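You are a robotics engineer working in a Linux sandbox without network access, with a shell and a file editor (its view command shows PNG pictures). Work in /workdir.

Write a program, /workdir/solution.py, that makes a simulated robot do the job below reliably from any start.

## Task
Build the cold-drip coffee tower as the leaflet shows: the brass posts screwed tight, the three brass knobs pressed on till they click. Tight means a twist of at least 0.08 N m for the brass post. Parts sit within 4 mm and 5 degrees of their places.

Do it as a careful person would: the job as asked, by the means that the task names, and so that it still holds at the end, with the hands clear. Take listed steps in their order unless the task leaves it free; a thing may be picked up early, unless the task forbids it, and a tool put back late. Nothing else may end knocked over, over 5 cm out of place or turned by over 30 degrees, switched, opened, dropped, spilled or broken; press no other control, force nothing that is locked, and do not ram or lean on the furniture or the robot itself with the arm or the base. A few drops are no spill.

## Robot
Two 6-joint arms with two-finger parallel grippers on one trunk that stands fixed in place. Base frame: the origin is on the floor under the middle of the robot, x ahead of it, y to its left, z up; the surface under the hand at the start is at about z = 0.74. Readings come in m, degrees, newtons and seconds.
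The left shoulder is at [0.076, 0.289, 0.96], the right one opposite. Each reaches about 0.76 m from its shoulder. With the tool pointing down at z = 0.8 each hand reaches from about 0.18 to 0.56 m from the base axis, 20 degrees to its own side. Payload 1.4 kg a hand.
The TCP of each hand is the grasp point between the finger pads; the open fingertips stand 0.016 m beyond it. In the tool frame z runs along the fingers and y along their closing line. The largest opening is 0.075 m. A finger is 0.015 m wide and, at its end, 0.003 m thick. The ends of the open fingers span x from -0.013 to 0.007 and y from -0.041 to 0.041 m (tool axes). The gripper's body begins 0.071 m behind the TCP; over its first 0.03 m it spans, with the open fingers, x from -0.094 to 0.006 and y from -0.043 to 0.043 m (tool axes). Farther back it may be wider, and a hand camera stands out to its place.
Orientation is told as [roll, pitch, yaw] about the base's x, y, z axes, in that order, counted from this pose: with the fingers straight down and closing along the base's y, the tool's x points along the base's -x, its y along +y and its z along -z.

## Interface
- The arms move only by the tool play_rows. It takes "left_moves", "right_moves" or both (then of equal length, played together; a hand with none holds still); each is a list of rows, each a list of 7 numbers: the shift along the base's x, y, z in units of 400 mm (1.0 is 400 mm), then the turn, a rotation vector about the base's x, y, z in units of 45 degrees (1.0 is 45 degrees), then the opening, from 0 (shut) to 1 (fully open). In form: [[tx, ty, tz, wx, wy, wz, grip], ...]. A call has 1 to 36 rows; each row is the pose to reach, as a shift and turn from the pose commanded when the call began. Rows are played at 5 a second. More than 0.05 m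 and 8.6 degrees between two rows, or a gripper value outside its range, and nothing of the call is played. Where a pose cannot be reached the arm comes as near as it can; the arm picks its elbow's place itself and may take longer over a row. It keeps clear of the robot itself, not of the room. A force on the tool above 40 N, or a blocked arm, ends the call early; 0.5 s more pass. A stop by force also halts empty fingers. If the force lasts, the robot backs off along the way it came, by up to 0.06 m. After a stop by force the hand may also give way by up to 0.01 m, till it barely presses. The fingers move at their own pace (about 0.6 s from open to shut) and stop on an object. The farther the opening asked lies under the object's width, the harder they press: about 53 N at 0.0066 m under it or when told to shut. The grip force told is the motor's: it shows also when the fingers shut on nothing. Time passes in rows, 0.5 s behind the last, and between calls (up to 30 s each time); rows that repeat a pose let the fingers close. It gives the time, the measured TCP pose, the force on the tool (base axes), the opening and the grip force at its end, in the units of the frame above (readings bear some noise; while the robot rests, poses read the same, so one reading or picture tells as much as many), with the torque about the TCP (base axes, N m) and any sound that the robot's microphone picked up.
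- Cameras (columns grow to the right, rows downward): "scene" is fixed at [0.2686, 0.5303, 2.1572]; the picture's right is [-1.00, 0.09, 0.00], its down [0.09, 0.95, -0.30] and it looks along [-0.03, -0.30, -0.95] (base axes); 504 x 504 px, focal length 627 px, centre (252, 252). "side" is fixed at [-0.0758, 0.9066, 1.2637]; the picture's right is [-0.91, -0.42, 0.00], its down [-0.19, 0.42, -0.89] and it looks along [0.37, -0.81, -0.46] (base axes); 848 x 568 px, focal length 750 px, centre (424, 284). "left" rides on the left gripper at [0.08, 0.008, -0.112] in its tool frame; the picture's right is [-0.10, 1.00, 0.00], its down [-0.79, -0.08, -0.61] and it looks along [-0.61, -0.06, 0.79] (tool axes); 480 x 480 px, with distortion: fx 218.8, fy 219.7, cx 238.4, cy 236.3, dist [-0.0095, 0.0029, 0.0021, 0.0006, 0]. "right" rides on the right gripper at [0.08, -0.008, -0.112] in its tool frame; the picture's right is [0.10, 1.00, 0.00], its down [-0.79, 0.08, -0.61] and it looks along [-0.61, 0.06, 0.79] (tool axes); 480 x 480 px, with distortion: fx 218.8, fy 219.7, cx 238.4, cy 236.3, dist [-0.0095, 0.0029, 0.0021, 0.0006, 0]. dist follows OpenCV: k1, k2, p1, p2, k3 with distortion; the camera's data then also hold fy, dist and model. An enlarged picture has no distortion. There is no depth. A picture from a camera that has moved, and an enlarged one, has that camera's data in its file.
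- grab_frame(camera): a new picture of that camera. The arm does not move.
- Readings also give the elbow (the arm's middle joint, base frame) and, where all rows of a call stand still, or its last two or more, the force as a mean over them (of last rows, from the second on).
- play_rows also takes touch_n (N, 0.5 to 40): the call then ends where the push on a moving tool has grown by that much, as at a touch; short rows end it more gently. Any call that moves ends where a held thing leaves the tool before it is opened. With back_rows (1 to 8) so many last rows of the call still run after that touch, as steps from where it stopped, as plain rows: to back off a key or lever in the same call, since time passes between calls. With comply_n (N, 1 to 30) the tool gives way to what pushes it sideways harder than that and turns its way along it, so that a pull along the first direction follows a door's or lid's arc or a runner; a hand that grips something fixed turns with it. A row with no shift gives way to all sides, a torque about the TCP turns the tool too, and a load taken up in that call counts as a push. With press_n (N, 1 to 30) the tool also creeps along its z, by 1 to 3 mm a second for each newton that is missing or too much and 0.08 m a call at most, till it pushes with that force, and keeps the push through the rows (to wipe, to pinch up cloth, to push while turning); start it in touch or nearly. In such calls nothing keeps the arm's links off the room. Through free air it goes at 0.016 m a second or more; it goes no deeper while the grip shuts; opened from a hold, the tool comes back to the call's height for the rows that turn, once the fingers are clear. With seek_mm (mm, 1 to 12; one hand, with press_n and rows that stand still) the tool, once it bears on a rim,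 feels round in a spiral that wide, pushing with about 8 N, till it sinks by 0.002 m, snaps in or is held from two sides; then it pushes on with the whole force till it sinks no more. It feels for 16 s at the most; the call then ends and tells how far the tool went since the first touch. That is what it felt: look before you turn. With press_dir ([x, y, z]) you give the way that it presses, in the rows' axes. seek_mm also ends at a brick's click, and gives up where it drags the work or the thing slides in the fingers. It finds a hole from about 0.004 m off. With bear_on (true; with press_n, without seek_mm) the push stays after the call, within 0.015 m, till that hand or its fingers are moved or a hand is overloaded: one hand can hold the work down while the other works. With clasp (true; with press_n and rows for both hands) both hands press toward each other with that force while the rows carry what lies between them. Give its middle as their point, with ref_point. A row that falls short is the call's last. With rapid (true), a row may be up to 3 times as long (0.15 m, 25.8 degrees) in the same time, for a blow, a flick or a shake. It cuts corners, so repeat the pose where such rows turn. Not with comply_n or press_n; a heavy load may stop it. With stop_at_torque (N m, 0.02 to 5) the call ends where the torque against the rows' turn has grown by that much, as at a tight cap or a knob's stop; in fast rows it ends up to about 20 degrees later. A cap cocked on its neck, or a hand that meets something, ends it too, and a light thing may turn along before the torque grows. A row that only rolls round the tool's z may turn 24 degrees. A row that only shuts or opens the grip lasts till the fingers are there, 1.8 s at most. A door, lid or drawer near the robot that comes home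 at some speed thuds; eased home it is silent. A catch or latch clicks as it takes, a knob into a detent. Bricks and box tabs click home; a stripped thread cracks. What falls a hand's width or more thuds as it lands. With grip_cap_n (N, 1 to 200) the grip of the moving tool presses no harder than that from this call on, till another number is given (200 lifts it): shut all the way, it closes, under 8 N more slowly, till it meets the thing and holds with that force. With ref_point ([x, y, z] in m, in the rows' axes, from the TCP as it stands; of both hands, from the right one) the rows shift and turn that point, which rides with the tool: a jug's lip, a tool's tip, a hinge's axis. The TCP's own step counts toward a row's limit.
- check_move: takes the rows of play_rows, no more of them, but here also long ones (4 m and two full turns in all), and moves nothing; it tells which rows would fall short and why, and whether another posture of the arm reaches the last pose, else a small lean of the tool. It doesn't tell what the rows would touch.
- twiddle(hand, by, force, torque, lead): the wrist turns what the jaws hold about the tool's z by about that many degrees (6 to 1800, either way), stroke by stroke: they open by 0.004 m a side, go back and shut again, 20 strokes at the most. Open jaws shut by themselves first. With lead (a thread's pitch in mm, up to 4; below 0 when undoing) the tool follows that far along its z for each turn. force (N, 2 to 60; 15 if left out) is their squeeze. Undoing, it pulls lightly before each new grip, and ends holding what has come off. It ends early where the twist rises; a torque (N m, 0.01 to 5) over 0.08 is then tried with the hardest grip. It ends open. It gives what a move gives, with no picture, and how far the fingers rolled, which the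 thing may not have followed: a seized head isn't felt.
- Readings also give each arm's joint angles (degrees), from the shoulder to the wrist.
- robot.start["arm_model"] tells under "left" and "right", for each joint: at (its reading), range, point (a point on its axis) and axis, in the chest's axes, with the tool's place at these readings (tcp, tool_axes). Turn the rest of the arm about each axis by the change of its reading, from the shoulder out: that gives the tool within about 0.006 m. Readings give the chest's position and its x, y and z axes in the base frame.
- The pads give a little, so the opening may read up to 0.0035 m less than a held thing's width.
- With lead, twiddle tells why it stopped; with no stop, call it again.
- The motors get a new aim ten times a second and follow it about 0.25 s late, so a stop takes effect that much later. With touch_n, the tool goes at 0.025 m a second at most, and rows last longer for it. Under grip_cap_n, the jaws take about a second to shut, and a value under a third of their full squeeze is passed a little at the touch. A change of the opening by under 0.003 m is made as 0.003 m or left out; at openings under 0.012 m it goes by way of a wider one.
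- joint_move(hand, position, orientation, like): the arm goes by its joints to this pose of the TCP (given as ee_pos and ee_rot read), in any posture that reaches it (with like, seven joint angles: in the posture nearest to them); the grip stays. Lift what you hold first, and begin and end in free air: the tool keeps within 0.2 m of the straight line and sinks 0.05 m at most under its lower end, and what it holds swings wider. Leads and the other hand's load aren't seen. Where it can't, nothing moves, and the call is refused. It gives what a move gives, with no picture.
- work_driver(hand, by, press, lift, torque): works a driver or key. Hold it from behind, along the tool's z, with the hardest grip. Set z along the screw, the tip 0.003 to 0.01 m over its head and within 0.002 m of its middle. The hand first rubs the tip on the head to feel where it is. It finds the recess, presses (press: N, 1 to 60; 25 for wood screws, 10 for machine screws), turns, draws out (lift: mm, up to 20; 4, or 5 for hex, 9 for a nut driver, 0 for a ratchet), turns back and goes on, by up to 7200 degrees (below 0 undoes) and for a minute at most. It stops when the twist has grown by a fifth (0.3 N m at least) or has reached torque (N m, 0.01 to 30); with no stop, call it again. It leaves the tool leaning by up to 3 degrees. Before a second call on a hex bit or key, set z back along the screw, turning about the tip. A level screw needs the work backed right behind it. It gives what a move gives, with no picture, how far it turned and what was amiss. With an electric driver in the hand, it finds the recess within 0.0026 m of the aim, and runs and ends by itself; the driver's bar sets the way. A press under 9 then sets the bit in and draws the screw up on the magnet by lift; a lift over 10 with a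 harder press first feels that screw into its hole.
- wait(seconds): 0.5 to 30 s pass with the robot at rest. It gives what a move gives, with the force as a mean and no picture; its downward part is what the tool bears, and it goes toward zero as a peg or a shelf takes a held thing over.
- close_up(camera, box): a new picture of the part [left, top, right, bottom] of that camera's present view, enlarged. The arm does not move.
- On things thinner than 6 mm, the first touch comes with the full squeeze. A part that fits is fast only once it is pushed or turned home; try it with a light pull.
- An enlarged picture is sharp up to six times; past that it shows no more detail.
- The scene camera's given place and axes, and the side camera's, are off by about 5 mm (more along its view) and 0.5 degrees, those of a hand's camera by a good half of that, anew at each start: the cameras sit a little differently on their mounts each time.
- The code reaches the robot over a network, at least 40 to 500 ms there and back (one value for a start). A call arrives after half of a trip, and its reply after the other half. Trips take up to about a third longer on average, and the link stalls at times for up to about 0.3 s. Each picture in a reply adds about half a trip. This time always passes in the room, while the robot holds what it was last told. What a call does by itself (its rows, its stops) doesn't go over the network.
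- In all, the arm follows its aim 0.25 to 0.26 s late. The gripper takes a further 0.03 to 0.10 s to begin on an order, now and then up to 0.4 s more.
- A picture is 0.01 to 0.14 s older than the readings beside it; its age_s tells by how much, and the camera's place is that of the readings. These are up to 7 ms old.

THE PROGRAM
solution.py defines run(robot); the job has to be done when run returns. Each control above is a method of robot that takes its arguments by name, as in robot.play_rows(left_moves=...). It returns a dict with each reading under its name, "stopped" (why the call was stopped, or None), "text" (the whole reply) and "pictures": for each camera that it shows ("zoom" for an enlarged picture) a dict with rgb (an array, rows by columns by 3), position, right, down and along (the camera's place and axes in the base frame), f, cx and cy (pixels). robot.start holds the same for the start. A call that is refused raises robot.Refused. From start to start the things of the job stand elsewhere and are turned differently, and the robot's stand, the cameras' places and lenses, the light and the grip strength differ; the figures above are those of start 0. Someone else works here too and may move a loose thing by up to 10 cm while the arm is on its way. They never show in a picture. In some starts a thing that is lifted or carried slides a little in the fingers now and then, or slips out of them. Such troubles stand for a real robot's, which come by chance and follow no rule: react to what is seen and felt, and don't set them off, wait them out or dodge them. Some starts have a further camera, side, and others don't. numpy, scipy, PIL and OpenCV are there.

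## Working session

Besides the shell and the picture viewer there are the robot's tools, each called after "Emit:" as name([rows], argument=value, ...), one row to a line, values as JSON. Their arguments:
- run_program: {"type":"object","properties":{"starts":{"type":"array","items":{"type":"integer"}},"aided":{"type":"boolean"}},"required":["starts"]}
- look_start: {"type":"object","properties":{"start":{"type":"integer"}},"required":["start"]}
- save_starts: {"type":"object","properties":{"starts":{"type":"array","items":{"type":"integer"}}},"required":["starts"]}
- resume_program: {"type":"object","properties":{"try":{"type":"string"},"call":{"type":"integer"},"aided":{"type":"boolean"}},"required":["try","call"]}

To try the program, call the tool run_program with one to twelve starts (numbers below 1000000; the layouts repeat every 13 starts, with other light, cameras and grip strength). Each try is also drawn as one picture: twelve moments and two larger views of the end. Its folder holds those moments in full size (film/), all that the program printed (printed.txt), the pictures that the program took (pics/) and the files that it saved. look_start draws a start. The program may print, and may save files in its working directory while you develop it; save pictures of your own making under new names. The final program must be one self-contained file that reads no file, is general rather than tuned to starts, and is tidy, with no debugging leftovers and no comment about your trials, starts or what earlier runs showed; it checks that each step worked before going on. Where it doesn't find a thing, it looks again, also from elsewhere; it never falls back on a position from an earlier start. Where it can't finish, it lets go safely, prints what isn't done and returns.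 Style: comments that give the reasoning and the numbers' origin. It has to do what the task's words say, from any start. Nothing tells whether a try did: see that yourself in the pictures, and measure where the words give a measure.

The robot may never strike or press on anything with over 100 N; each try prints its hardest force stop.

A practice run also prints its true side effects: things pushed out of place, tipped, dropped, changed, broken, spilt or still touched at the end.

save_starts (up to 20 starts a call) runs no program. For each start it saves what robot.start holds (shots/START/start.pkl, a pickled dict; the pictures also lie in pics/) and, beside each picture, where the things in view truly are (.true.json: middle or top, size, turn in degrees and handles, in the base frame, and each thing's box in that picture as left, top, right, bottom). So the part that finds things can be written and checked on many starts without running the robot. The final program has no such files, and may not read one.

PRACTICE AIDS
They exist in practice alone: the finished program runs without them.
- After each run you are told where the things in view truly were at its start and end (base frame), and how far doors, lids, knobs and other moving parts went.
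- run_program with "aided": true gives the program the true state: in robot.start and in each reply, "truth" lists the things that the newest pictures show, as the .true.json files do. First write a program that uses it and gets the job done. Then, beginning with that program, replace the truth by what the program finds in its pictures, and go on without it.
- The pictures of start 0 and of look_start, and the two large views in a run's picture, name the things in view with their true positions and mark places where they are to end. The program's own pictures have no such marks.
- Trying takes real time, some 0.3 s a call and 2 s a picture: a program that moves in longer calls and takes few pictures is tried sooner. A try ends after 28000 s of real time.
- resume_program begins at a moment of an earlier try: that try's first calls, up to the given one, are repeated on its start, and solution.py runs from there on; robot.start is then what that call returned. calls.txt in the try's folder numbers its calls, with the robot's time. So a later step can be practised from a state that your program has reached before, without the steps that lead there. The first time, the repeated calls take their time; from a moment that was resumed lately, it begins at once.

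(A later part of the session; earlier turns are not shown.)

```bash
cd /workdir; ls; ls src dev | head -150; wc -l src/*.py
```

```text
dev
final.py
mk.sh
pics
rect_side.py
runs
shots
solution.py
src
src_016
src_017
src_024
src_026
src_029
src_030
src_031
src_032
src_old
start0
dev:
an1.py
an10.py
an11.py
an12.py
an13.py
an14.py
an15.py
an16.py
an17.py
an18.py
an19.py
an2.py
an20.py
an21.py
an22.py
an23.py
an24.py
an3.py
an30.py
an31.py
an32.py
an33.py
an34.py
an35.py
an36.py
an37.py
an38.py
an39.py
an4.py
an40.py
an41.py
an42.py
an43.py
an44.py
an45.py
an46.py
an47.py
an48.py
an49.py
an5.py
an50.py
an51.py
an52.py
an53.py
an6.py
an60.py
an61.py
an62.py
an63.py
an64.py
an65.py
an66.py
an67.py
an68.py
an69.py
an7.py
an70.py
an71.py
an72.py
an73.py
an74.py
an75.py
an76.py
an77.py
an78.py
an79.py
an8.py
an80.py
an81.py
an9.py
ba.pkl
common.py
drops.py
ed.py
exp1.py
exp2.py
exp3.py
exp4.py
exp5.py
exp6.py
exp7.py
exp8.py
final.py
hook.py
jl.py
kin0.py
lg.sh
lib.py
m_41.py
m_chk.py
m_dip.py
m_drop.py
m_fric.py
m_rep.py
m_self.py
m_short.py
main.py
mont.py
names.py
plan_all.py
poses1.pkl
shapefit.py
shots.py
stat.py
vis0.py

src:
a_geom.py
b_shapes.py
c_vision.py
c_vsurvey.py
d_arm.py
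e_room.py
f_job.py
   130 src/a_geom.py
   233 src/b_shapes.py
   189 src/c_vision.py
   156 src/c_vsurvey.py
   291 src/d_arm.py
   148 src/e_room.py
   994 src/f_job.py
  2141 total
```

```bash
cd /workdir; cat src/f_job.py | sed -n 1,420p
```

```text
# ------------------------------------------------------------------- the job

class Handling:
    """How a kind is held and where it goes.  In mm: its width between the pads, the
    fingertips' heights over its underside, the height of its seat over the table, how
    far above that it first meets the tower, and where it rests till it is driven
    home.  In N: the grip and its weight."""

    def __init__(self, width, tips, seat, entry, rest, grip, weight):
        self.width, self.seat, self.entry, self.rest = MM * np.array([width, seat, entry, rest])
        self.tips, self.grip, self.weight = MM * np.array(tips), grip, weight
        self.release = self.width + 9 * MM


# In the leaflet's order.  Glass and thin plastic get a gentle grip, metal and wood the full one.
HANDLING = {KIT[name]: Handling(*figures) for name, figures in {
    "brass post": (15, (52, 66), 18, 11, 4, 200, 1.4),
    "carafe": (58, (33,), 18, 5, 0, 28, 0.7),
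    "dark shelf": (22, (2,), 108, 22, 0, 200, 0.4),
    "cup": (56, (30,), 100, 18, 0, 28, 0.5),
    "screen": (13, (7, 12), 136, 12, 0, 200, 0.2),
    "black post": (15, (36, 50), 118, 12, 0, 200, 0.5),
    "pale shelf": (27, (2,), 190, 18, 0, 200, 0.4),
    "knob": (18, (4.5, 8), 200, 8, 3, 200, 0.3),
    "tank": (58, (52,), 182, 16, 0, 28, 0.5),
    "lid": (18, (16,), 253, 7, 0, 200, 0.2)}.items()}
# A part that has tumbled is this wide (mm) at these heights on its axis, where it may be taken.
# From this lean (degrees) it falls upright by itself, with a good margin.
RIGHTING = {KIT[name]: (width * MM, MM * np.array(heights), lean * DEG) for name, (width, heights, lean) in {
    "brass post": (15, (20, 45, 70), 0), "black post": (15, (18, 38, 58), 0), "knob": (18, (12.5,), 15),
    "carafe": (58, (32,), 12), "cup": (56, (33,), 12), "tank": (58, (48,), 6),
    "screen": (47, (1,), 50), "lid": (58, (9,), 48)}.items()}
BASE, BRASS_POST, KNOB = KIT["base"], KIT["brass post"], KIT["knob"]
INSETS = ("carafe", "cup", "screen", "tank", "lid")
PAD = MM * np.array([-2, 0, 8])  # where the pads hold a part's axis, in tool axes
# At full reach only a narrow band of tilts is left before the camera would meet the table.
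TILTS, WIDE_TILTS = DEG * np.r_[-30:46:7.5, 48:61:2], DEG * np.arange(-60, 76, 5)
SKEWS = DEG * np.arange(-20, 21, 10)  # what the open fingers have room for
# Aims (outward, aside) for one go after the other.  A part that lands short slides outward and in.
SEARCH = MM * np.array([(-0.6, 0), (-0.6, 0), (-2.2, 0), (1, 0), (-1, 1.3), (-1, -1.3), (-3.5, 0), (2.5, 0),
                        (1, 1.3), (1, -1.3), (-2.5, 1.3), (-2.5, -1.3)])


class Part:
    def __init__(self, kind, T):
        self.kind, self.T = kind, T
        self.fast = kind not in (BRASS_POST, KNOB)  # these must be screwed or pressed home
        self.screwed = 0.0  # angle that it was turned by on its stud
        self.missed = False  # whether the last look for it in the tower failed

    def width(self):
        return RIGHTING[self.kind][0] if tumbled(self.T) else HANDLING[self.kind].width

    def grasps(self):
        """(cost, family of grasps) for all ways to take it as it rests; a low, steep grasp is best."""
        kind, T = self.kind, self.T
        if not tumbled(T):
            return [(slant(tilt) + 0.4 * k, family) for tilt, (k, tip) in product(TILTS, enumerate(HANDLING[kind].tips))
                    for family in grasps(kind, tilt, tip)]
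        # The fingers close level, 2.5 mm over the table at the least, and across its axis or nearly.
        floor = apply(T, kind.hull)[:, 2].min() + 2.5 * MM
        ways = YAWS if T[2, 2] < -0.9 else np.arctan2(T[1, 2], T[0, 2]) + np.r_[SKEWS, SKEWS + np.pi]
        return [(slant(tilt), inv(T) @ tool_pose((x, y, max(z, floor + overhang(tilt))), half, tilt) @ pose(-PAD))
                for x, y, z in apply(T, np.outer(RIGHTING[kind][1], UP))
                for tilt in WIDE_TILTS for half in np.split(ways, 2)]


class Hold:
    """A part in a hand: its width there, the lean at which it rested, and its
    pose in tool axes, as it was taken and as it was last seen."""

    def __init__(self, arm, part, H):
        self.arm, self.part, self.width, self.taken, self.H = arm, part, part.width(), H, H
        self.lean, self.shape = lean_of(part.T) * tumbled(part.T), part.kind.look(part.T).shape

    def empty(self):
        return self.arm.width < self.width - 6 * MM

    def rise(self, T=np.eye(4)):
        return rise_of(self.part.kind, inv(self.H), T)

    def leeway(self):
        """The pads fix it across their faces; it may sink and swing between them."""
        to_part = inv(self.taken)
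        across = unit(np.cross(to_part[:3, 1], UP))
        R, pad = np.c_[across, np.cross(UP, across), UP], apply(to_part, PAD)
        spreads = [1 * MM, 0.4 * MM, 3 * MM, 0.8 * DEG, 2 * DEG, 1.5 * DEG if self.part.kind.plate else 1e-4]
        return np.block([[R, np.cross(pad, R.T).T], [0 * R, R]]) * spreads

    def slips(self):
        """Poses that it may have slid into: up to 27 mm down, swung by up to 14 or drooping by up to 10 degrees."""
        steps = [(0, 0, sink, 0, swing, 0) for sink in (0, -3, -6, -9) for swing in (-7, -3.5, 0, 3.5, 7)]
        steps += [(0, 0, 0, droop, swing, 0) for droop in (-12, -6, 6, 12) for swing in (-3.5, 0, 3.5)]
        return self.taken @ nudge(np.array(steps) @ self.leeway().T)


def outline(kind, T, margin=0.0):
    """Points round a part."""
    return apply(T, np.vstack([circle(kind.radius + margin, z, 16)[0] for z in (-margin, kind.height + margin)]))


def opening_for(width):
    return min(width + 15 * MM, FULL - 2 * MM)


def slant(tilt):
    """The cost of a tilt; a slight one gives the camera the best view."""
    return (tilt / (45 * DEG) - 0.3) ** 2


def overhang(tilt):
    """How far the fingertips reach below the pads' middle."""
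    return -apply(tool_pose((0, 0, 0), 0.0, tilt), finger_points(0) - PAD)[:, 2].min()


def grasps(kind, tilt, tip):
    """Tool poses in an upright part's axes, in families whose members are alike by its symmetry."""
    up = (tip + overhang(tilt)) * UP
    if not kind.plate:
        return [tool_pose(up, YAWS, tilt) @ pose(-PAD)]
    # One finger goes into the shelf's hole, the other onto the middle of a side (45 mm out).
    sides = DEG * np.array([60, 180, 300])
    web = (45 * MM - HANDLING[kind].width / 2) * heading(sides) + up
    return [tool_pose(web, sides + way, tilt) @ pose(-PAD) for way in (90 * DEG, -90 * DEG)]


def squared(grasp, T):
    """A round part's pose in tool axes once the pads, closing at `grasp`, have centred and squared it.
    Its axes are spun so that x points down as it rests at T, or else away from the hand."""
    H, height = inv(grasp), apply(grasp, PAD)[2]
    axis = unit(H[:3, 2] * (1, 0, 1))
    x = np.cross((0, 1, 0), axis)
    x *= np.copysign(1, x @ (UP - 9 * (T @ grasp)[2, :3]))
    return pose(apply(H, height * UP) * (1, 0, 1) - height * axis, np.c_[x, np.cross(axis, x), axis])


def rise_of(kind, grasp, T=np.eye(4)):
    """How far the hand must go up for its fingertips to pass over a part that rests as at T."""
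    return max(apply(T, kind.hull)[:, 2].max() - apply(T @ grasp, finger_points(0))[:, 2].min(), 0.01) + 0.015


def rests(kind, spots, lean=0.0):
    """Poses for a part at each of these spots, turned all ways."""
    return spots[..., None, :, :] @ upright(yaw=CORNER_TURNS if kind.plate else YAWS) @ kind.resting(lean)


class Job:
    def __init__(self, robot):
        self.robot = robot
        self.arms = [Arm(robot, "left"), Arm(robot, "right")]
        self.base = None  # the tower's pose
        self.built = [(BASE, np.zeros(3))]  # kinds and their places in the tower
        self.loose = []
        self.stands = np.full(CELLS, TABLE)
        self.rack = []  # where posts stood
        self.shift = np.zeros(3)  # of the robot in the scene camera's reckoning, which all poses share
        self.area = None  # bounds of what is surely table
        self.vain = []  # where a part was looked for in vain
        self.fallen = set()  # kinds of which one went astray, and may have tumbled
        self.held = None
        self.pending = None  # the part that was let go at its place but is not finished
        self.surveys = 0
        self.last = None  # the arm that worked last

    # What stands where

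    def tower(self):
        return [] if self.base is None else [(kind, self.base @ pose(at)) for kind, at in self.built]

    def things(self, without=None):
        return self.tower() + [(part.kind, part.T) for part in self.loose if part is not without]

    def room(self, arm, without=None):
        ground = self.stands.astype(np.float32)

        def column(a, b, radius, top):
            patch = np.zeros(CELLS, np.float32)
            ends = (tuple(int(k) for k in cell(np.asarray(p) + self.shift)[::-1]) for p in (a, b))
            np.maximum(ground, cv2.line(patch, *ends, top, round(2 * radius / CELL)), out=ground)
        # The robot's platform and mast, the shoulder, and the parked other arm.
        (x, right), (_, left) = (cell(self.shift + PLATFORM * (1, side, 0)) for side in (-1, 1))
        ground[:x, right:left] = PLATFORM[2]
        other = self.arms[arm is self.arms[0]]
        column((0, 0, 0), (0, 0, 0), 0.04, 2.0)
        column(arm.shoulder, arm.shoulder, 0.06, 1.0)
        column(other.shoulder, self.parking(other)[:3, 3], 0.06, 2.0)
        for spot in self.rack:
            column(spot - self.shift, spot - self.shift, 0.034, TABLE + RACK_TOP + 0.01)
        return Room(ground, self.things(without))

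    def tower_shape(self, without=INSETS):
        """As far as it is built; as a rule without the parts that sit in it with play."""
        shape = Shape()
        for kind, at in self.built:
            if kind.name not in without:
                shape.add(kind.shape, at)
        return shape

    def tower_kind(self):
        """The tower as one thing to search for; its top plate gives the colour."""
        if len(self.built) == 1:
            return BASE
        top, at = [(kind, at) for kind, at in self.built if kind.plate][-1]
        kind = Kind("base", self.tower_shape(()), 82, 29, top.colour, [(38, (at[2] + top.probes[0, 2]) / MM)])
        kind.period = 2 * np.pi
        return kind

    def lacking(self):
        """How many of each kind are not in the tower yet."""
        counts = {kind: kind.count - sum(other is kind for other, _ in self.built) for kind in KIT.values()}
        return {kind: count for kind, count in counts.items() if count}

    def due(self):
        """The kind that the leaflet asks for next, if any."""
        return next((kind for kind in HANDLING if kind in self.lacking()), None)

    def places(self, kind):
        """A kind's free places in the tower.  The far corner comes first, so that
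        the hand need not reach over a done one."""
        places = (CORNERS if kind.count > 1 else np.zeros((1, 3))) + HANDLING[kind].seat * UP
        places = [at for at in places if all(other is not kind or norm(at - used) > MM for other, used in self.built)]
        return sorted(places, key=lambda at: -apply(self.base, at)[0])

    # Getting about

    def parking(self, arm):
        """Out to the side, clear of the other arm and of the scene camera's view."""
        side = np.sign(arm.shoulder[1]) * 80 * DEG
        return tool_pose(arm.shoulder + 0.2 * heading(side) + 0.99 * UP, side, 0.0)

    def parked(self, arm):
        return norm(arm.tool()[:3, 3] - self.parking(arm)[:3, 3]) < 0.05

    def park(self, arm):
        if not self.parked(arm):
            self.travel(arm, self.parking(arm), alone=False)

    def travel(self, arm, goal, opening=None, alone=True):
        """Go to a pose over and round what stands in the way."""
        if alone:
            self.park(self.arms[arm is self.arms[0]])
        q, slack = arm.solve(goal)
        part = self.held.part if self.held and self.held.arm is arm else None
        load = np.zeros((0, 3)) if part is None else outline(part.kind, self.held.H)
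        way, gap = self.room(arm, part).route(arm, q, max(arm.width, opening or 0), load)
        LOG('travel', arm.side, goal[:3, 3] * 1e3, 'gap', gap * 1e3, 'slack', slack / DEG)
        if slack < -DEG or gap < 0:
            raise Trouble(f"the {arm.side} hand has no clear way to {goal[:3, 3].round(2)}")
        path = [arm.q]
        for q in way:
            # Each leg starts and ends gently, as the soft joints would cut a fast corner.
            distance = norm(arm.tool(q)[:3, 3] - arm.tool(path[-1])[:3, 3])
            length = max(distance / 0.03, abs(q - path[-1]).max() / (6 * DEG))  # in rows
            if length > 0.01:
                share = (1 - np.cos(np.linspace(0, np.pi, 4 + int(1.2 * length))[1:])) / 2
                path += list(path[-1] + np.outer(share, q - path[-1]))
        if len(path) > 1 and not arm.trace(path[1:], opening):
            if arm.hitch != "out of reach" or norm(offset(arm.tool(), goal)[:3]) > 0.012:
                arm.barred.append(q)
                raise Trouble(f"the {arm.side} arm did not get there: {arm.hitch}")
        elif arm.astray():
            LOG('!! ASTRAY', (arm.command - arm.q) / DEG)
            arm.jump(arm.command)

    def visit(self, arm, tools):
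        """Go with an open hand to the first of these poses that is easy and well clear."""
        q, slack = arm.solve(tools)
        good = (slack > 5 * DEG) & (self.room(arm).clearance(arm, q, FULL) > 0.025) & (tools[:, 2, 3] > 0.87)
        if good.any():
            self.travel(arm, tools[good.argmax()], FULL)
        return good.any()

    # Looking round

    def scene_sights(self):
        """Enlarged pictures of the table, each with the patches to search in it."""
        for arm in self.arms:
            self.park(arm)
        lens, sights = View(self.robot.start["pictures"]["scene"]), []
        for patches in PATCHES.reshape(2, 2, 4, 2, 3).swapaxes(1, 2).reshape(8, 4, 3):
            points = apply(inv(lens.pose), patches.mean(0) + box((-180, 180), (-180, 180), (0, 100), (2, 2, 2)))
            patches = patches[lens.uncovered(apply(inv(lens.pose), patches))]
            if len(patches):
                reply = self.robot.close_up(camera="scene", box=frame(lens, points))
                sights.append((View(reply["pictures"]["zoom"]), patches))
        return sights

    def hand_sights(self, arm):
        """The same from three high poses of a hand, for its half of the table.  They
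        differ from survey to survey, so that a second look sees what the first did not."""
        sights, side = [], np.sign(arm.shoulder[1])
        patches = PATCHES[side * PATCHES[:, 1] > -0.1]
        for bearing, tilt in ((-15, 3), (20, 28), (-35, 28)):
            bearing = side * (bearing + 18 * np.sin(2.3 * self.surveys)) * DEG
            reach, z = np.mgrid[0.28:0.14:-0.03, 1.1:0.97:-0.02].reshape(2, -1, 1)
            if not self.visit(arm, tool_pose(arm.shoulder + reach * heading(bearing) + z * UP, bearing, tilt * DEG)):
                continue
            camera = inv(arm.tool() @ arm.mount)
            cover = [(finger_shape(FULL), inv(arm.mount)), *((kind.bulk, camera @ T) for kind, T in self.tower())]
            spots = box((-75, 75), (-75, 75), (10, 60), (4, 4, 2))
            shares = np.array([arm.lens.uncovered(apply(camera, patch + spots), cover).mean() for patch in patches])
            sights += [(arm.look(patch + box((-100, 100), (-100, 100), (0, 90), (2, 2, 2))), patch[None])
                       for patch in patches[shares > 0.4]]
            patches = patches[shares < 0.9]
        self.park(arm)
        return sights

    def survey(self, hands=True, tower=False):
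        """Find all loose parts anew, and the tower if asked.  Gives the cameras' sights."""
        cameras = [self.scene_sights(), *map(self.hand_sights, self.arms * hands)]
        DUMP(self, f'cams{self.surveys}', [[(v.rgb, v.focal, v.centre, v.pose, p) for v, p in c] for c in cameras])
        self.surveys += hands
        wanted, self.loose = self.lacking(), []
        if self.pending:
            wanted[self.pending.kind] -= 1
            self.loose.append(self.pending)
        wanted, taken = ({self.tower_kind(): 1, **wanted}, []) if tower else (wanted, self.things())
        finds = weigh(cameras, wanted, taken, self.stands, self.fallen, self.vain)
        for kind, T in choose(finds, wanted, taken, 0.22):
            LOG('found', kind.name, (T @ kind.centre)[:3, 3] * 1e3, 'lean %.0f yaw %.0f' % (lean_of(T) / DEG, np.arctan2(T[1, 2], T[0, 2]) / DEG * tumbled(T)), [(round(t[0], 2), bool(t[3].cover)) for t in finds if t[1] is T])
            if kind.name != "base":
                self.loose.append(Part(kind, T))
            else:  # its corners look alike; each keeps its number
                yaw = 0 if self.base is None else yaw_of(self.base)
                self.base = upright(T[:3, 3], yaw + wrap(yaw_of(T) - yaw, BASE.period))
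        return cameras

    def calibrate(self, arm):
        """Learn the arm's errors from pictures of the base, taken in postures that differ widely."""
        sightings, fingers, arm.errors = [], None, 0 * arm.errors
        for yaw, tilt, distance in ((0, 15, 0.27), (-50, 5, 0.24), (50, 5, 0.24), (25, 32, 0.22), (-25, 32, 0.3),
                                    (0, 0, 0.2), (-65, 20, 0.22), (65, 20, 0.22), (0, 45, 0.24)):
            # The base shows 23 degrees above the picture's middle, clear of the fingers.
            more, back = (grid.ravel() for grid in np.mgrid[0:31:10, 0:0.17:0.02])
            camera = tool_pose(self.base[:3, 3], arm.bearing(self.base[:3, 3]) + yaw * DEG, (tilt + more) * DEG)
            camera = camera @ pose(rotation=arm.mount[:3, :3]) @ pose(np.outer(distance + back, (0, 0.39, -0.92)))
            if not self.visit(arm, camera @ inv(arm.mount)):
                continue
            if fingers is None:
                view, shape = arm.look(apply(arm.tool(), [(0, -0.06, 0.02), (0, 0.06, -0.03)])), finger_shape(arm.width)
                view.cover, shape.solids = [], []
                fingers = view.find(shape, inv(arm.mount), 8 * MM, np.diag(np.repeat([3 * MM, 0.2 * DEG], 3)))
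            doubt = 1.0 if len(sightings) < 3 else 0.3
            view = arm.look(outline(BASE, self.base, 0.04 * doubt))
            fit = view.find(BASE.shape, inv(view.pose) @ self.base, 0.05 * doubt,
                            doubt * np.diag(np.repeat([0.015, 3 * DEG], 3)), self.cover(view.pose), count=5)
            if fit.score > 0.55:
                sightings.append((arm.q + arm.play, fit, self.base))
                arm.calibrate(sightings, fingers)
        if len(sightings) < 4:
            arm.errors = 0 * arm.errors
            self.vain.append((0, self.base, BASE))
            raise TowerLost(f"the {arm.side} hand's camera does not find the base")
        LOG('calibrated', arm.side, arm.errors[:3] * 1e3, arm.errors[3:9] / DEG, arm.errors[9:15] * U6, arm.errors[15:])
        q = np.array([sighting[0] for sighting in sightings])
        return (arm.tool(q) - arm.chain(q)[0])[:, :3, 3].mean(0)

    def get_ready(self):
        """Calibrate both arms on the base, then find the parts."""
        self.base = None
        for hands in (False, True):
            if self.base is None:
                self.survey(hands, tower=True)
        if self.base is None:
            raise TowerLost("the base is not to be seen")
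        # The readings are right on average, so their mean error is the scene camera's.
        self.shift = np.mean([self.calibrate(arm) for arm in self.arms], axis=0) * (1, 1, 0)
        cameras = self.survey()
        again = choose(detect(cameras[0], {BASE: 1}, [], self.stands), {BASE: 1}, [], 0.45)
        if any(apart(T, self.base) > 6 * MM for _, T in again):
            raise TowerLost("the base was moved during the calibration")
        self.stands = stand_heights(cameras, [T[:3, 3] for _, T in self.things()])
        self.rack = [part.T[:3, 3] for part in self.loose if part.kind.floor > TABLE]
        self.area = ConvexHull([T[:2, 3] for _, T in self.things()]).equations

    def cover(self, camera, without=None, frame=False):
        """What may hide things from a camera, in its axes; the tower's frame only if asked."""
        things = [(kind.bulk, T) for k, (kind, T) in enumerate(self.things(without))
                  if (frame or k >= len(self.built) or kind.name in INSETS) and apart(T, camera) < 0.4]
        return [(shape, inv(camera) @ T) for shape, T in [*things, (DECK, pose(self.shift))]]

    def viewpoint(self, arm, part, tool):
        """`tool` if the hand's camera sees enough of a part from there, else an easy pose that shows more."""
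        def share(tool):
            camera = tool @ arm.mount
            return arm.lens.uncovered(apply(inv(camera) @ part.T, part.kind.hull),
                                      self.cover(camera, part, frame=True)).mean()
        seen = share(tool)
        seen < 0.8 and LOG('  share', seen)
        if seen > 0.5:
            return tool
        centre = (part.T @ part.kind.centre)[:3, 3]
        tools = np.vstack([tool_pose(centre, YAWS[::2], tilt) @ pose(-back * UP)
                           for tilt in WIDE_TILTS[6:-5:3] for back in (0.07, 0.13)])
        cost = self.room(arm).ease(arm, tools, 0.0, opening_for(part.width()), 0.0)
        return next((tools[k] for k in np.argsort(cost) if cost[k] < 3 and share(tools[k]) > seen + 0.4), tool)

    def locate(self, arm, part):
        """A loose part's pose as the hand's camera sees it now."""
        kind, doubted = part.kind, part.kind in self.fallen and part is not self.pending
        reach = 0.03 if doubted else 0.015
        view = arm.look(outline(kind, part.T, reach))
        cover = self.cover(view.pose, part, frame=True)

        def fit_at(T):
            if tumbled(T):  # it may lean on something
                leeway = leeway_of(kind, reach, 4 * MM, 3 * DEG, 7 * DEG, T)
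            else:  # a post may stand on the rack or on the table
                leeway = leeway_of(kind, reach, 3 * MM + (kind.floor - TABLE) / 3, 0.25 * DEG + lean_of(T) / 4, T=T)
            return view.find(kind.look(T).shape, inv(view.pose) @ T, reach, leeway, cover, count=4)
        fit = fit_at(part.T)
        if tumbled(part.T):  # from afar its ends are easily mixed up
            spot = pose((*(part.T @ kind.centre)[:2, 3], TABLE))
            yaws = np.arctan2(part.T[1, 2], part.T[0, 2]) + np.array([0, np.pi])
            others = [fit_at(spot @ T) for T in [np.eye(4), *kind.tumbles(yaws)]]
            fit = max([fit, *others], key=lambda other: other.score + 0.02 * (other is fit))
        T = view.pose @ fit.T
        SNAP(view, [(kind.look(T).shape, fit.T, cover)], f'locate {kind.name} {fit.score:.2f}')
```

```bash
cd /workdir; cat src/f_job.py | sed -n 420,720p
```

```text
        SNAP(view, [(kind.look(T).shape, fit.T, cover)], f'locate {kind.name} {fit.score:.2f}')
        LOG('locate', kind.name, round(fit.score, 2), offset(part.T, T) * U6)
        if fit.score < 0.35:
            self.vain.append((fit.score, part.T, kind))
            self.pending = None
            raise Lost(f"the {kind.name} is not where it was")
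        return levelled(T) if lean_of(T) < 4 * DEG else T

    def sight_tower(self, arm, at, close=None):
        """The tower's pose as the hand's camera sees it round the place `at`.  A wide
        picture tells the distance; a `close` one, if given, sharpens the rest."""
        view = arm.look(apply(self.base, np.vstack([circle(0.08, at[2] + dz, 12)[0] for dz in (-0.02, 0.02)])))
        shape, cover = self.tower_shape(), self.cover(view.pose)

        def fit_at(yaw, reach):
            return view.find(shape, inv(view.pose) @ self.base @ upright(yaw=yaw), reach,
                             leeway_of(BASE, reach / 2, lean=0.4 * DEG), cover)
        fit, usual = fit_at(0.0, 10 * MM), 0.7 - 0.012 * len(self.built)  # the taller, the more edges are faint
        if fit.score < usual:  # the base is loose, and may have turned or slid
            again = max((fit_at(yaw, 0.03) for yaw in DEG * np.arange(-15, 16, 5)), key=lambda other: other.score)
            LOG('  again', round(fit.score, 2), round(again.score, 2), offset(fit.T, again.T) * U6)
            fit = again if again.score > fit.score + 0.04 else fit
        tower = view.pose @ fit.T
        SNAP(view, [(shape, fit.T, cover)], f'tower {fit.score:.2f}')
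        LOG(f'  tower {fit.score:.2f} {offset(self.base @ pose(at), tower @ pose(at)) * U6}')
        if fit.score < usual - 0.17:
            raise TowerLost("the tower is not where it was")
        if close:
            fit = close.refine(shape, inv(close.pose) @ tower, 2 * fit.leeway, self.cover(close.pose), (1, 0.6, 0.4))
            LOG(f'   close {fit.score:.2f} {offset(tower @ pose(at), close.pose @ fit.T @ pose(at))[:3] * 1e3}')
            tower = close.pose @ fit.T
        self.base = levelled(tower @ pose(at[2] * UP), TABLE)
        return tower

    def sight_held(self, *points):
        """Fit the held part anew in a picture that also takes in `points`."""
        hold, kind = self.held, self.held.part.kind
        arm = hold.arm
        if hold.empty():
            raise Lost(f"the {kind.name} has slipped from the fingers")
        view = arm.look(np.vstack([outline(kind, arm.tool() @ hold.H, 6 * MM), *points]))
        taken, leeway = inv(arm.mount) @ hold.taken, hold.leeway()
        cover = [(DECK, inv(view.pose) @ pose(self.shift))]
        fit = view.find(hold.shape, taken, 6 * MM, leeway, cover)
        if fit.score < 0.45 or norm(inv(leeway) @ offset(taken, fit.T)) > 3:  # it has slid a little
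            again = view.find(hold.shape, taken, 20 * MM, 4 * leeway, cover, count=6)
            if again.score > max(fit.score - 0.02, 0.45):
                fit, hold.taken = again, arm.mount @ again.T
        if fit.score < 0.6:  # or far; a chance match among so many may win by up to 0.1
            again = max((view.refine(hold.shape, inv(arm.mount) @ H, 2 * leeway, cover) for H in hold.slips()),
                        key=lambda other: other.score)
            if again.score > fit.score + 0.14:
                LOG('!! SLID', round(fit.score, 2), round(again.score, 2), offset(fit.T, again.T) * U6)
                fit, hold.taken = again, arm.mount @ again.T
        hold.H, hold.part.T = arm.mount @ fit.T, view.pose @ fit.T
        SNAP(view, [(hold.shape, fit.T, cover)], f'held {fit.score:.2f}')
        LOG('  held', kind.name, round(fit.score, 2), offset(hold.taken, hold.H) * U6, 'w %.1f' % (arm.width * 1e3))
        return view

    def sight_seated(self, view, kind, seat, cover):
        """Fit a part near its seat; pins and holes leave it little play."""
        play = 1.5 * MM if kind.name in INSETS else 0.7 * MM
        return view.find(kind.shape, inv(view.pose) @ seat, 8 * MM, leeway_of(kind, play, 3 * MM, 1.5 * DEG), cover)

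    # Planning

    def approach(self, kind, grasp):
        """How far above its seat a part is brought in; the carafe comes down between the posts."""
        return 0.13 if kind.name == "carafe" else max(HANDLING[kind].entry + 0.02, rise_of(kind, grasp))

    def options(self, part):
        """All ways to take a part: (cost, arm, family of grasps, its easiest)."""
        kind, T, found = part.kind, part.T, []
        support = max(apply(T, kind.hull)[:, 2].min(), TABLE)
        for arm in self.arms:
            room = self.room(arm, part)
            for extra, family in part.grasps():
                cost = room.ease(arm, T @ family, rise_of(kind, family[0], T), opening_for(part.width()), support)
                cost += (family[:, 2, 1] / 0.2) ** 2  # for a skew
                found.append((cost.min() + extra, arm, family, family[cost.argmin()]))
        return found

    def plan(self, part, later=None):
        """The easiest way to bring a part toward its place: (cost, arm, grasp in the part's axes, poses
        on the table to put it down and take it anew, or None).  With `later`, the job as it
        will stand then, the part is only to be put where it will be handy."""
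        if tumbled(part.T):
            return self.plan_righting(part)
        kind, handling, options, then = part.kind, HANDLING[part.kind], self.options(part), later or self
        seat = self.base @ pose(then.places(kind)[0])
        support = seat[2, 3] + handling.entry * (not kind.plate)
        rooms = {(job, arm): job.room(arm, part) for job in {self, then} for arm in self.arms}
        puts = [rooms[then, arm].ease(arm, seat @ family, self.approach(kind, grasp), handling.release, support).min()
                for _, arm, family, grasp in options]
        plans = [(np.inf if later else take + put, arm, grasp, None)
                 for (take, arm, _, grasp), put in zip(options, puts)]
        if min(plan[0] for plan in plans) > 2 and len(spots := self.free_spots(part)):
            takes = [option[0] for option in options]
            there = {job: [rooms[job, arm].ease(arm, spots[:, None] @ family, rise_of(kind, grasp),
                                                opening_for(handling.width), TABLE).min(1)
                           if take < min(takes) + 3 or put < min(puts) + 3 else np.full(len(spots), np.inf)
                           for (take, arm, family, grasp), put in zip(options, puts)] for job in {self, then}}
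            onward = np.min([cost + put for cost, put in zip(there[then], puts)], axis=0) + 1.5  # for the regrasp
            plans += [(take + min(cost + onward), arm, grasp, rests(kind, spots[np.argmin(cost + onward)]))
                      for (take, arm, _, grasp), cost in zip(options, there[self])]
        return min(plans, key=lambda plan: plan[0])

    def plan_righting(self, part):
        """The same for a part that has tumbled.  The hand pitches it by a right angle or so and
        puts it down; failing that it only lays it where, and the way round, that will be easy."""
        kind, lean, spots = part.kind, lean_of(part.T), self.free_spots(part)
        goals = [(90 * DEG, 0)] if lean > 160 * DEG else [(0.0, 0), (RIGHTING[kind][2], 0.5)]
        rooms, plans, lays = {arm: self.room(arm, part) for arm in self.arms}, [(np.inf, None, None, None)], []

        def put(arm, H, lean):
            """The cost of each pose at the spots; they serve as well to take it from."""
            rest, poses = kind.resting(lean), rests(kind, spots, lean)
            if apply(rest @ inv(H), finger_points(0))[:, 2].min() < MM:
                return np.full(poses.shape[:2], np.inf)
            return rooms[arm].ease(arm, poses @ inv(H), rise_of(kind, inv(H), rest), opening_for(part.width()), TABLE)
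        if not len(spots):
            return plans[0]
        onward = np.inf
        for take, arm, family, grasp in self.options(part):
            H = squared(grasp if take < np.inf else family[len(family) // 2], part.T)
            cost, goal = min(((put(arm, H, goal) + extra, goal) for goal, extra in goals), key=lambda way: way[0].min())
            plans.append((take + cost.min(), arm, grasp, rests(kind, spots[cost.min(1).argmin()], goal)))
            lays.append((take + 3, arm, grasp, put(arm, H, lean)))
            onward = np.minimum(onward, lays[-1][3] + cost.min())
        poses = rests(kind, spots, lean).reshape(-1, 1, 4, 4)
        plans += [(take + np.min(cost + onward), arm, grasp, poses[np.argmin(cost + onward)])
                  for take, arm, grasp, cost in lays]
        return min(plans, key=lambda plan: plan[0])

    def free_spots(self, part, shunned=None):
        """Poses on bare table, well apart, amid the places where the parts stood, and far from a `shunned` pose."""
        grid, extent = cell_points(5).reshape(-1, 3), part.kind.extent(part.T)
        grid = grid[(grid[:, :2] @ self.area[:, :2].T + self.area[:, 2]).max(1) < -extent / 2]
        bare = np.uint8(self.room(self.arms[0], part).heights < TABLE + MM)
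        free = np.minimum(CELL * cv2.distanceTransform(bare, cv2.DIST_L2, 3)[cell(grid)],
                          norm(grid - self.base[:3, 3], axis=1) - BASE.radius) - extent
        if shunned is not None:
            free *= norm((grid - shunned[:3, 3])[:, :2], axis=1) > 0.17 + extent
        spots = []
        while len(spots) < 14 and free.max() > 0.015:
            spots.append(grid[free.argmax()])
            free[norm(grid - spots[-1], axis=1) < 0.06] = 0
        return upright(np.reshape(spots, (-1, 3)), yaw_of(part.T) * part.kind.plate)

    # Handling

    def descend(self, arm, goal, rise):
        """Take the open hand straight down to `goal` from `rise` above it."""
        arm.vet(goal)
        arm.settle(raised(goal, rise), PAD, 1.5 * MM, tries=3)
        arm.move(goal, 0.06)

    def grip(self, arm, goal, part, force):
        """Settle the open hand at `goal` and close it on a part."""
        error = arm.settle(goal, PAD, 1.0 * MM, height=0.7, tries=6)
        error > 1.5 * MM and LOG('  settle', error * 1e3)
        if error > 5 * MM:
            arm.barred.append(arm.q)
            raise Trouble(f"the fingers do not get round the {part.kind.name}")
        arm.grip(0, grip_cap_n=force)
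        STATUS(arm, '  gripped')
        if abs(arm.width - part.width()) > 5 * MM:
            raise Trouble(f"the fingers did not get the {part.kind.name}")

    def pick(self, part, later=None):
        """Take a part up.  Gives the poses to put it down at, if it cannot go straight to its place."""
        kind, handling = part.kind, HANDLING[part.kind]
        for _ in range(4):
            cost, arm, grasp, poses = self.plan(part, later)
            if cost == np.inf:
                raise Trouble(f"no grasp of the {kind.name} suits both its places")
            LOG('PICK', kind.name, arm.side, 'cost %.2f tilt %.0f' % (cost, np.arcsin(-(part.T @ grasp)[2, 0]) / DEG), part.T[:3, 3] * 1e3, 'lean %.0f' % (lean_of(part.T) / DEG), '' if poses is None else 'to lean %.0f' % (lean_of(poses[0]) / DEG))
            rise = rise_of(kind, grasp, part.T)
            above = raised(part.T @ grasp, rise)
            viewpoint = self.viewpoint(arm, part, above)
            self.travel(arm, viewpoint, opening_for(part.width()))
            before, part.T = part.T, self.locate(arm, part)
            if apart(before, part.T) < 8 * MM and norm(offset(before, part.T)[3:]) < 8 * DEG:
                break
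        else:
            raise Trouble(f"the {kind.name} is seen differently each time")
        if viewpoint is not above:
            self.travel(arm, raised(part.T @ grasp, rise))
        self.descend(arm, part.T @ grasp, rise)
        self.grip(arm, part.T @ grasp, part, handling.grip)
        H = inv(arm.tool()) @ part.T
        if kind.plate:
            H[1, 3] = inv(grasp)[1, 3]  # the closing pads bring it to their middle
        else:
            H = squared(inv(H), part.T)
        self.held, self.pending, part.screwed, arm.load = Hold(arm, part, H), None, 0.0, handling.weight
        on_table = not tumbled(part.T) and part.T[2, 3] < TABLE + RACK_TOP / 2
        arm.move(raised(arm.tool(), rise), 0.05)
        STATUS(arm, '  lifted')
        self.sight_held()
        # What has slid far hangs by its top and would soon fall, so it goes back where it stood.
        # Not so a post from the rack: it has length to spare.
        if on_table and offset(H, self.held.H)[2] < -12 * MM:
            self.set_down(levelled(part.T, TABLE)[None])
            raise Trouble(f"the {kind.name} slid in the fingers")
        return poses

    def set_down(self, poses):
        """Put the held part on the table, at the easiest of these poses."""
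        hold = self.held
        arm, part, kind = hold.arm, hold.part, hold.part.kind
        self.sight_held()
        rise = max(map(hold.rise, poses[::max(len(poses) - 1, 1)]), default=0)
        cost = self.room(arm, part).ease(arm, poses @ inv(hold.H), rise, opening_for(hold.width), TABLE)
        if cost.min(initial=np.inf) == np.inf:
            raise Trouble(f"there is no room to put the {kind.name} down")
        spot = poses[cost.argmin()]
        LOG('SET DOWN', kind.name, spot[:3, 3] * 1e3, cost.min(), 'tilt %.0f' % (np.arcsin(-(spot @ inv(hold.H))[2, 0]) / DEG))
        self.travel(arm, raised(spot @ inv(hold.H), rise))
        self.sight_held()
        goal, foot = spot @ inv(hold.H), hold.H[:3, 3]
        arm.vet(goal)
        arm.move(raised(goal, 8 * MM), 0.06)
        arm.settle(raised(goal, 6 * MM), foot, 1.5 * MM, tries=4)
        arm.move(raised(goal, -6 * MM), 0.015)  # heights are known to about 4 mm
        T = arm.tool() @ hold.H
        STATUS(arm, f'  set {offset(spot, T) * U6}')
        if not hold.lean or lean_of(T) < RIGHTING[kind][2] + 12 * DEG:  # it falls upright about its lowest point
            low = kind.hull[apply(T, kind.hull)[:, 2].argmin()]
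            T = levelled(upright(apply(T, low), yaw_of(T)) @ pose(-low), TABLE)
        self.let_go(T, opening_for(hold.width))

    def put_aside(self, shunned=None):
        """Put the held part down anywhere, upright or else as it rested."""
        hold, spots = self.held, self.free_spots(self.held.part, shunned)
        self.set_down(np.stack([rests(hold.part.kind, spots, lean) for lean in {0.0, hold.lean}]).reshape(-1, 4, 4))

    def aim(self, seat):
        """The tool pose that puts the held part on `seat` (tower axes)."""
        hold, at = self.held, seat[:3, 3]
        kind = hold.part.kind
        view = self.sight_held(apply(self.base @ seat, circle(kind.radius + 8 * MM, 0, 12)[0]))
        goal = self.sight_tower(hold.arm, at, view) @ seat
        below, its_place = self.built[-1]
        if kind.name in ("screen", "lid"):  # they go into a part that has play itself
            cover = [(kind.bulk, inv(view.pose) @ hold.part.T), (self.tower_shape(), inv(view.pose) @ goal @ inv(seat))]
            fit = self.sight_seated(view, below, goal @ pose(its_place - at), cover)
            LOG('  into', below.name, round(fit.score, 2), offset(goal @ pose(its_place - at), view.pose @ fit.T) * U6)
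            goal[:2, 3] += 0.7 * (apply(view.pose @ fit.T, at - its_place) - goal[:3, 3])[:2]
        return goal @ inv(hold.H)

    def insert(self, at):
        """Bring the held part to its place `at` in the tower."""
        hold = self.held
        arm, kind = hold.arm, hold.part.kind
        handling, approach = HANDLING[kind], self.approach(kind, inv(hold.H))
        seats = rests(kind, pose(at))
        cost = self.room(arm, hold.part).ease(arm, self.base @ seats @ inv(hold.H), approach, handling.release,
                                              TABLE + at[2] + handling.entry * (not kind.plate))
        if cost.min() == np.inf:
            raise Trouble(f"the {kind.name} cannot be set in as it is held")
        seat = seats[cost.argmin()]
        self.travel(arm, raised(self.base @ seat @ inv(hold.H), approach))
        self.sight_held()
        self.sight_tower(arm, at + 0.1 * UP * (kind.name == "carafe"))
        arm.vet(self.base @ seat @ inv(hold.H))
        arm.move(raised(self.base @ seat @ inv(hold.H), handling.entry + 7 * MM), 0.06)
        for out, side in SEARCH:
            goal = self.aim(seat)
            ahead = arm.bearing(goal[:3, 3])
            if self.lower(goal, out * heading(ahead) + side * heading(ahead + 90 * DEG)):
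                return
            arm.move(raised(goal, handling.entry + 5 * MM), 0.04)
        raise Trouble(f"the {kind.name} does not go in")

    def lower(self, goal, aside):
        """One go at bringing the held part down to its seat.  The push stays at a few
        newtons: more would bend the wrist aside, drag the tower or turn the part in the pads."""
        arm, kind, foot = self.held.arm, self.held.part.kind, self.held.H[:3, 3]
        handling = HANDLING[kind]

        def over():
            return apply(arm.tool(), foot) - apply(goal, foot)
        # It starts from where the shoulder's arc meets the entry 3 mm farther down.
        arc = arm.jacobian(arm.q, foot)[:3, 1]
        start = pose(aside + 3 * MM * arc / arc[2]) @ raised(goal, handling.entry)
        if arm.settle(start, foot, lever=0.06 if kind.plate else 0.005, tries=8) > 4 * MM:
            LOG('!! in the way', over() * 1e3)
            return False  # something is in the way
        LOG('  land', (over() - arc / arc[2] * (over()[2] - handling.entry)) @ upright(yaw=arm.bearing(goal[:3, 3]))[:3, :3] * 1e3)
        for depth in (8 * MM, 13 * MM):
            arm.nod(foot, handling.entry - depth - over()[2])
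            LOG('   dip', over() @ upright(yaw=arm.bearing(goal[:3, 3]))[:3, :3] * 1e3)
            if over()[2] < handling.entry - 3 * MM:
                break
        else:
            return False
        push = 0.0
        while (here := over())[2] > handling.rest + 1.5 * MM and push < 4:
            # A pin leads a slim part; the others have play and are steered to the middle.
            stay = pose(here * (1, 1, 0) * (kind.count > 1))
```

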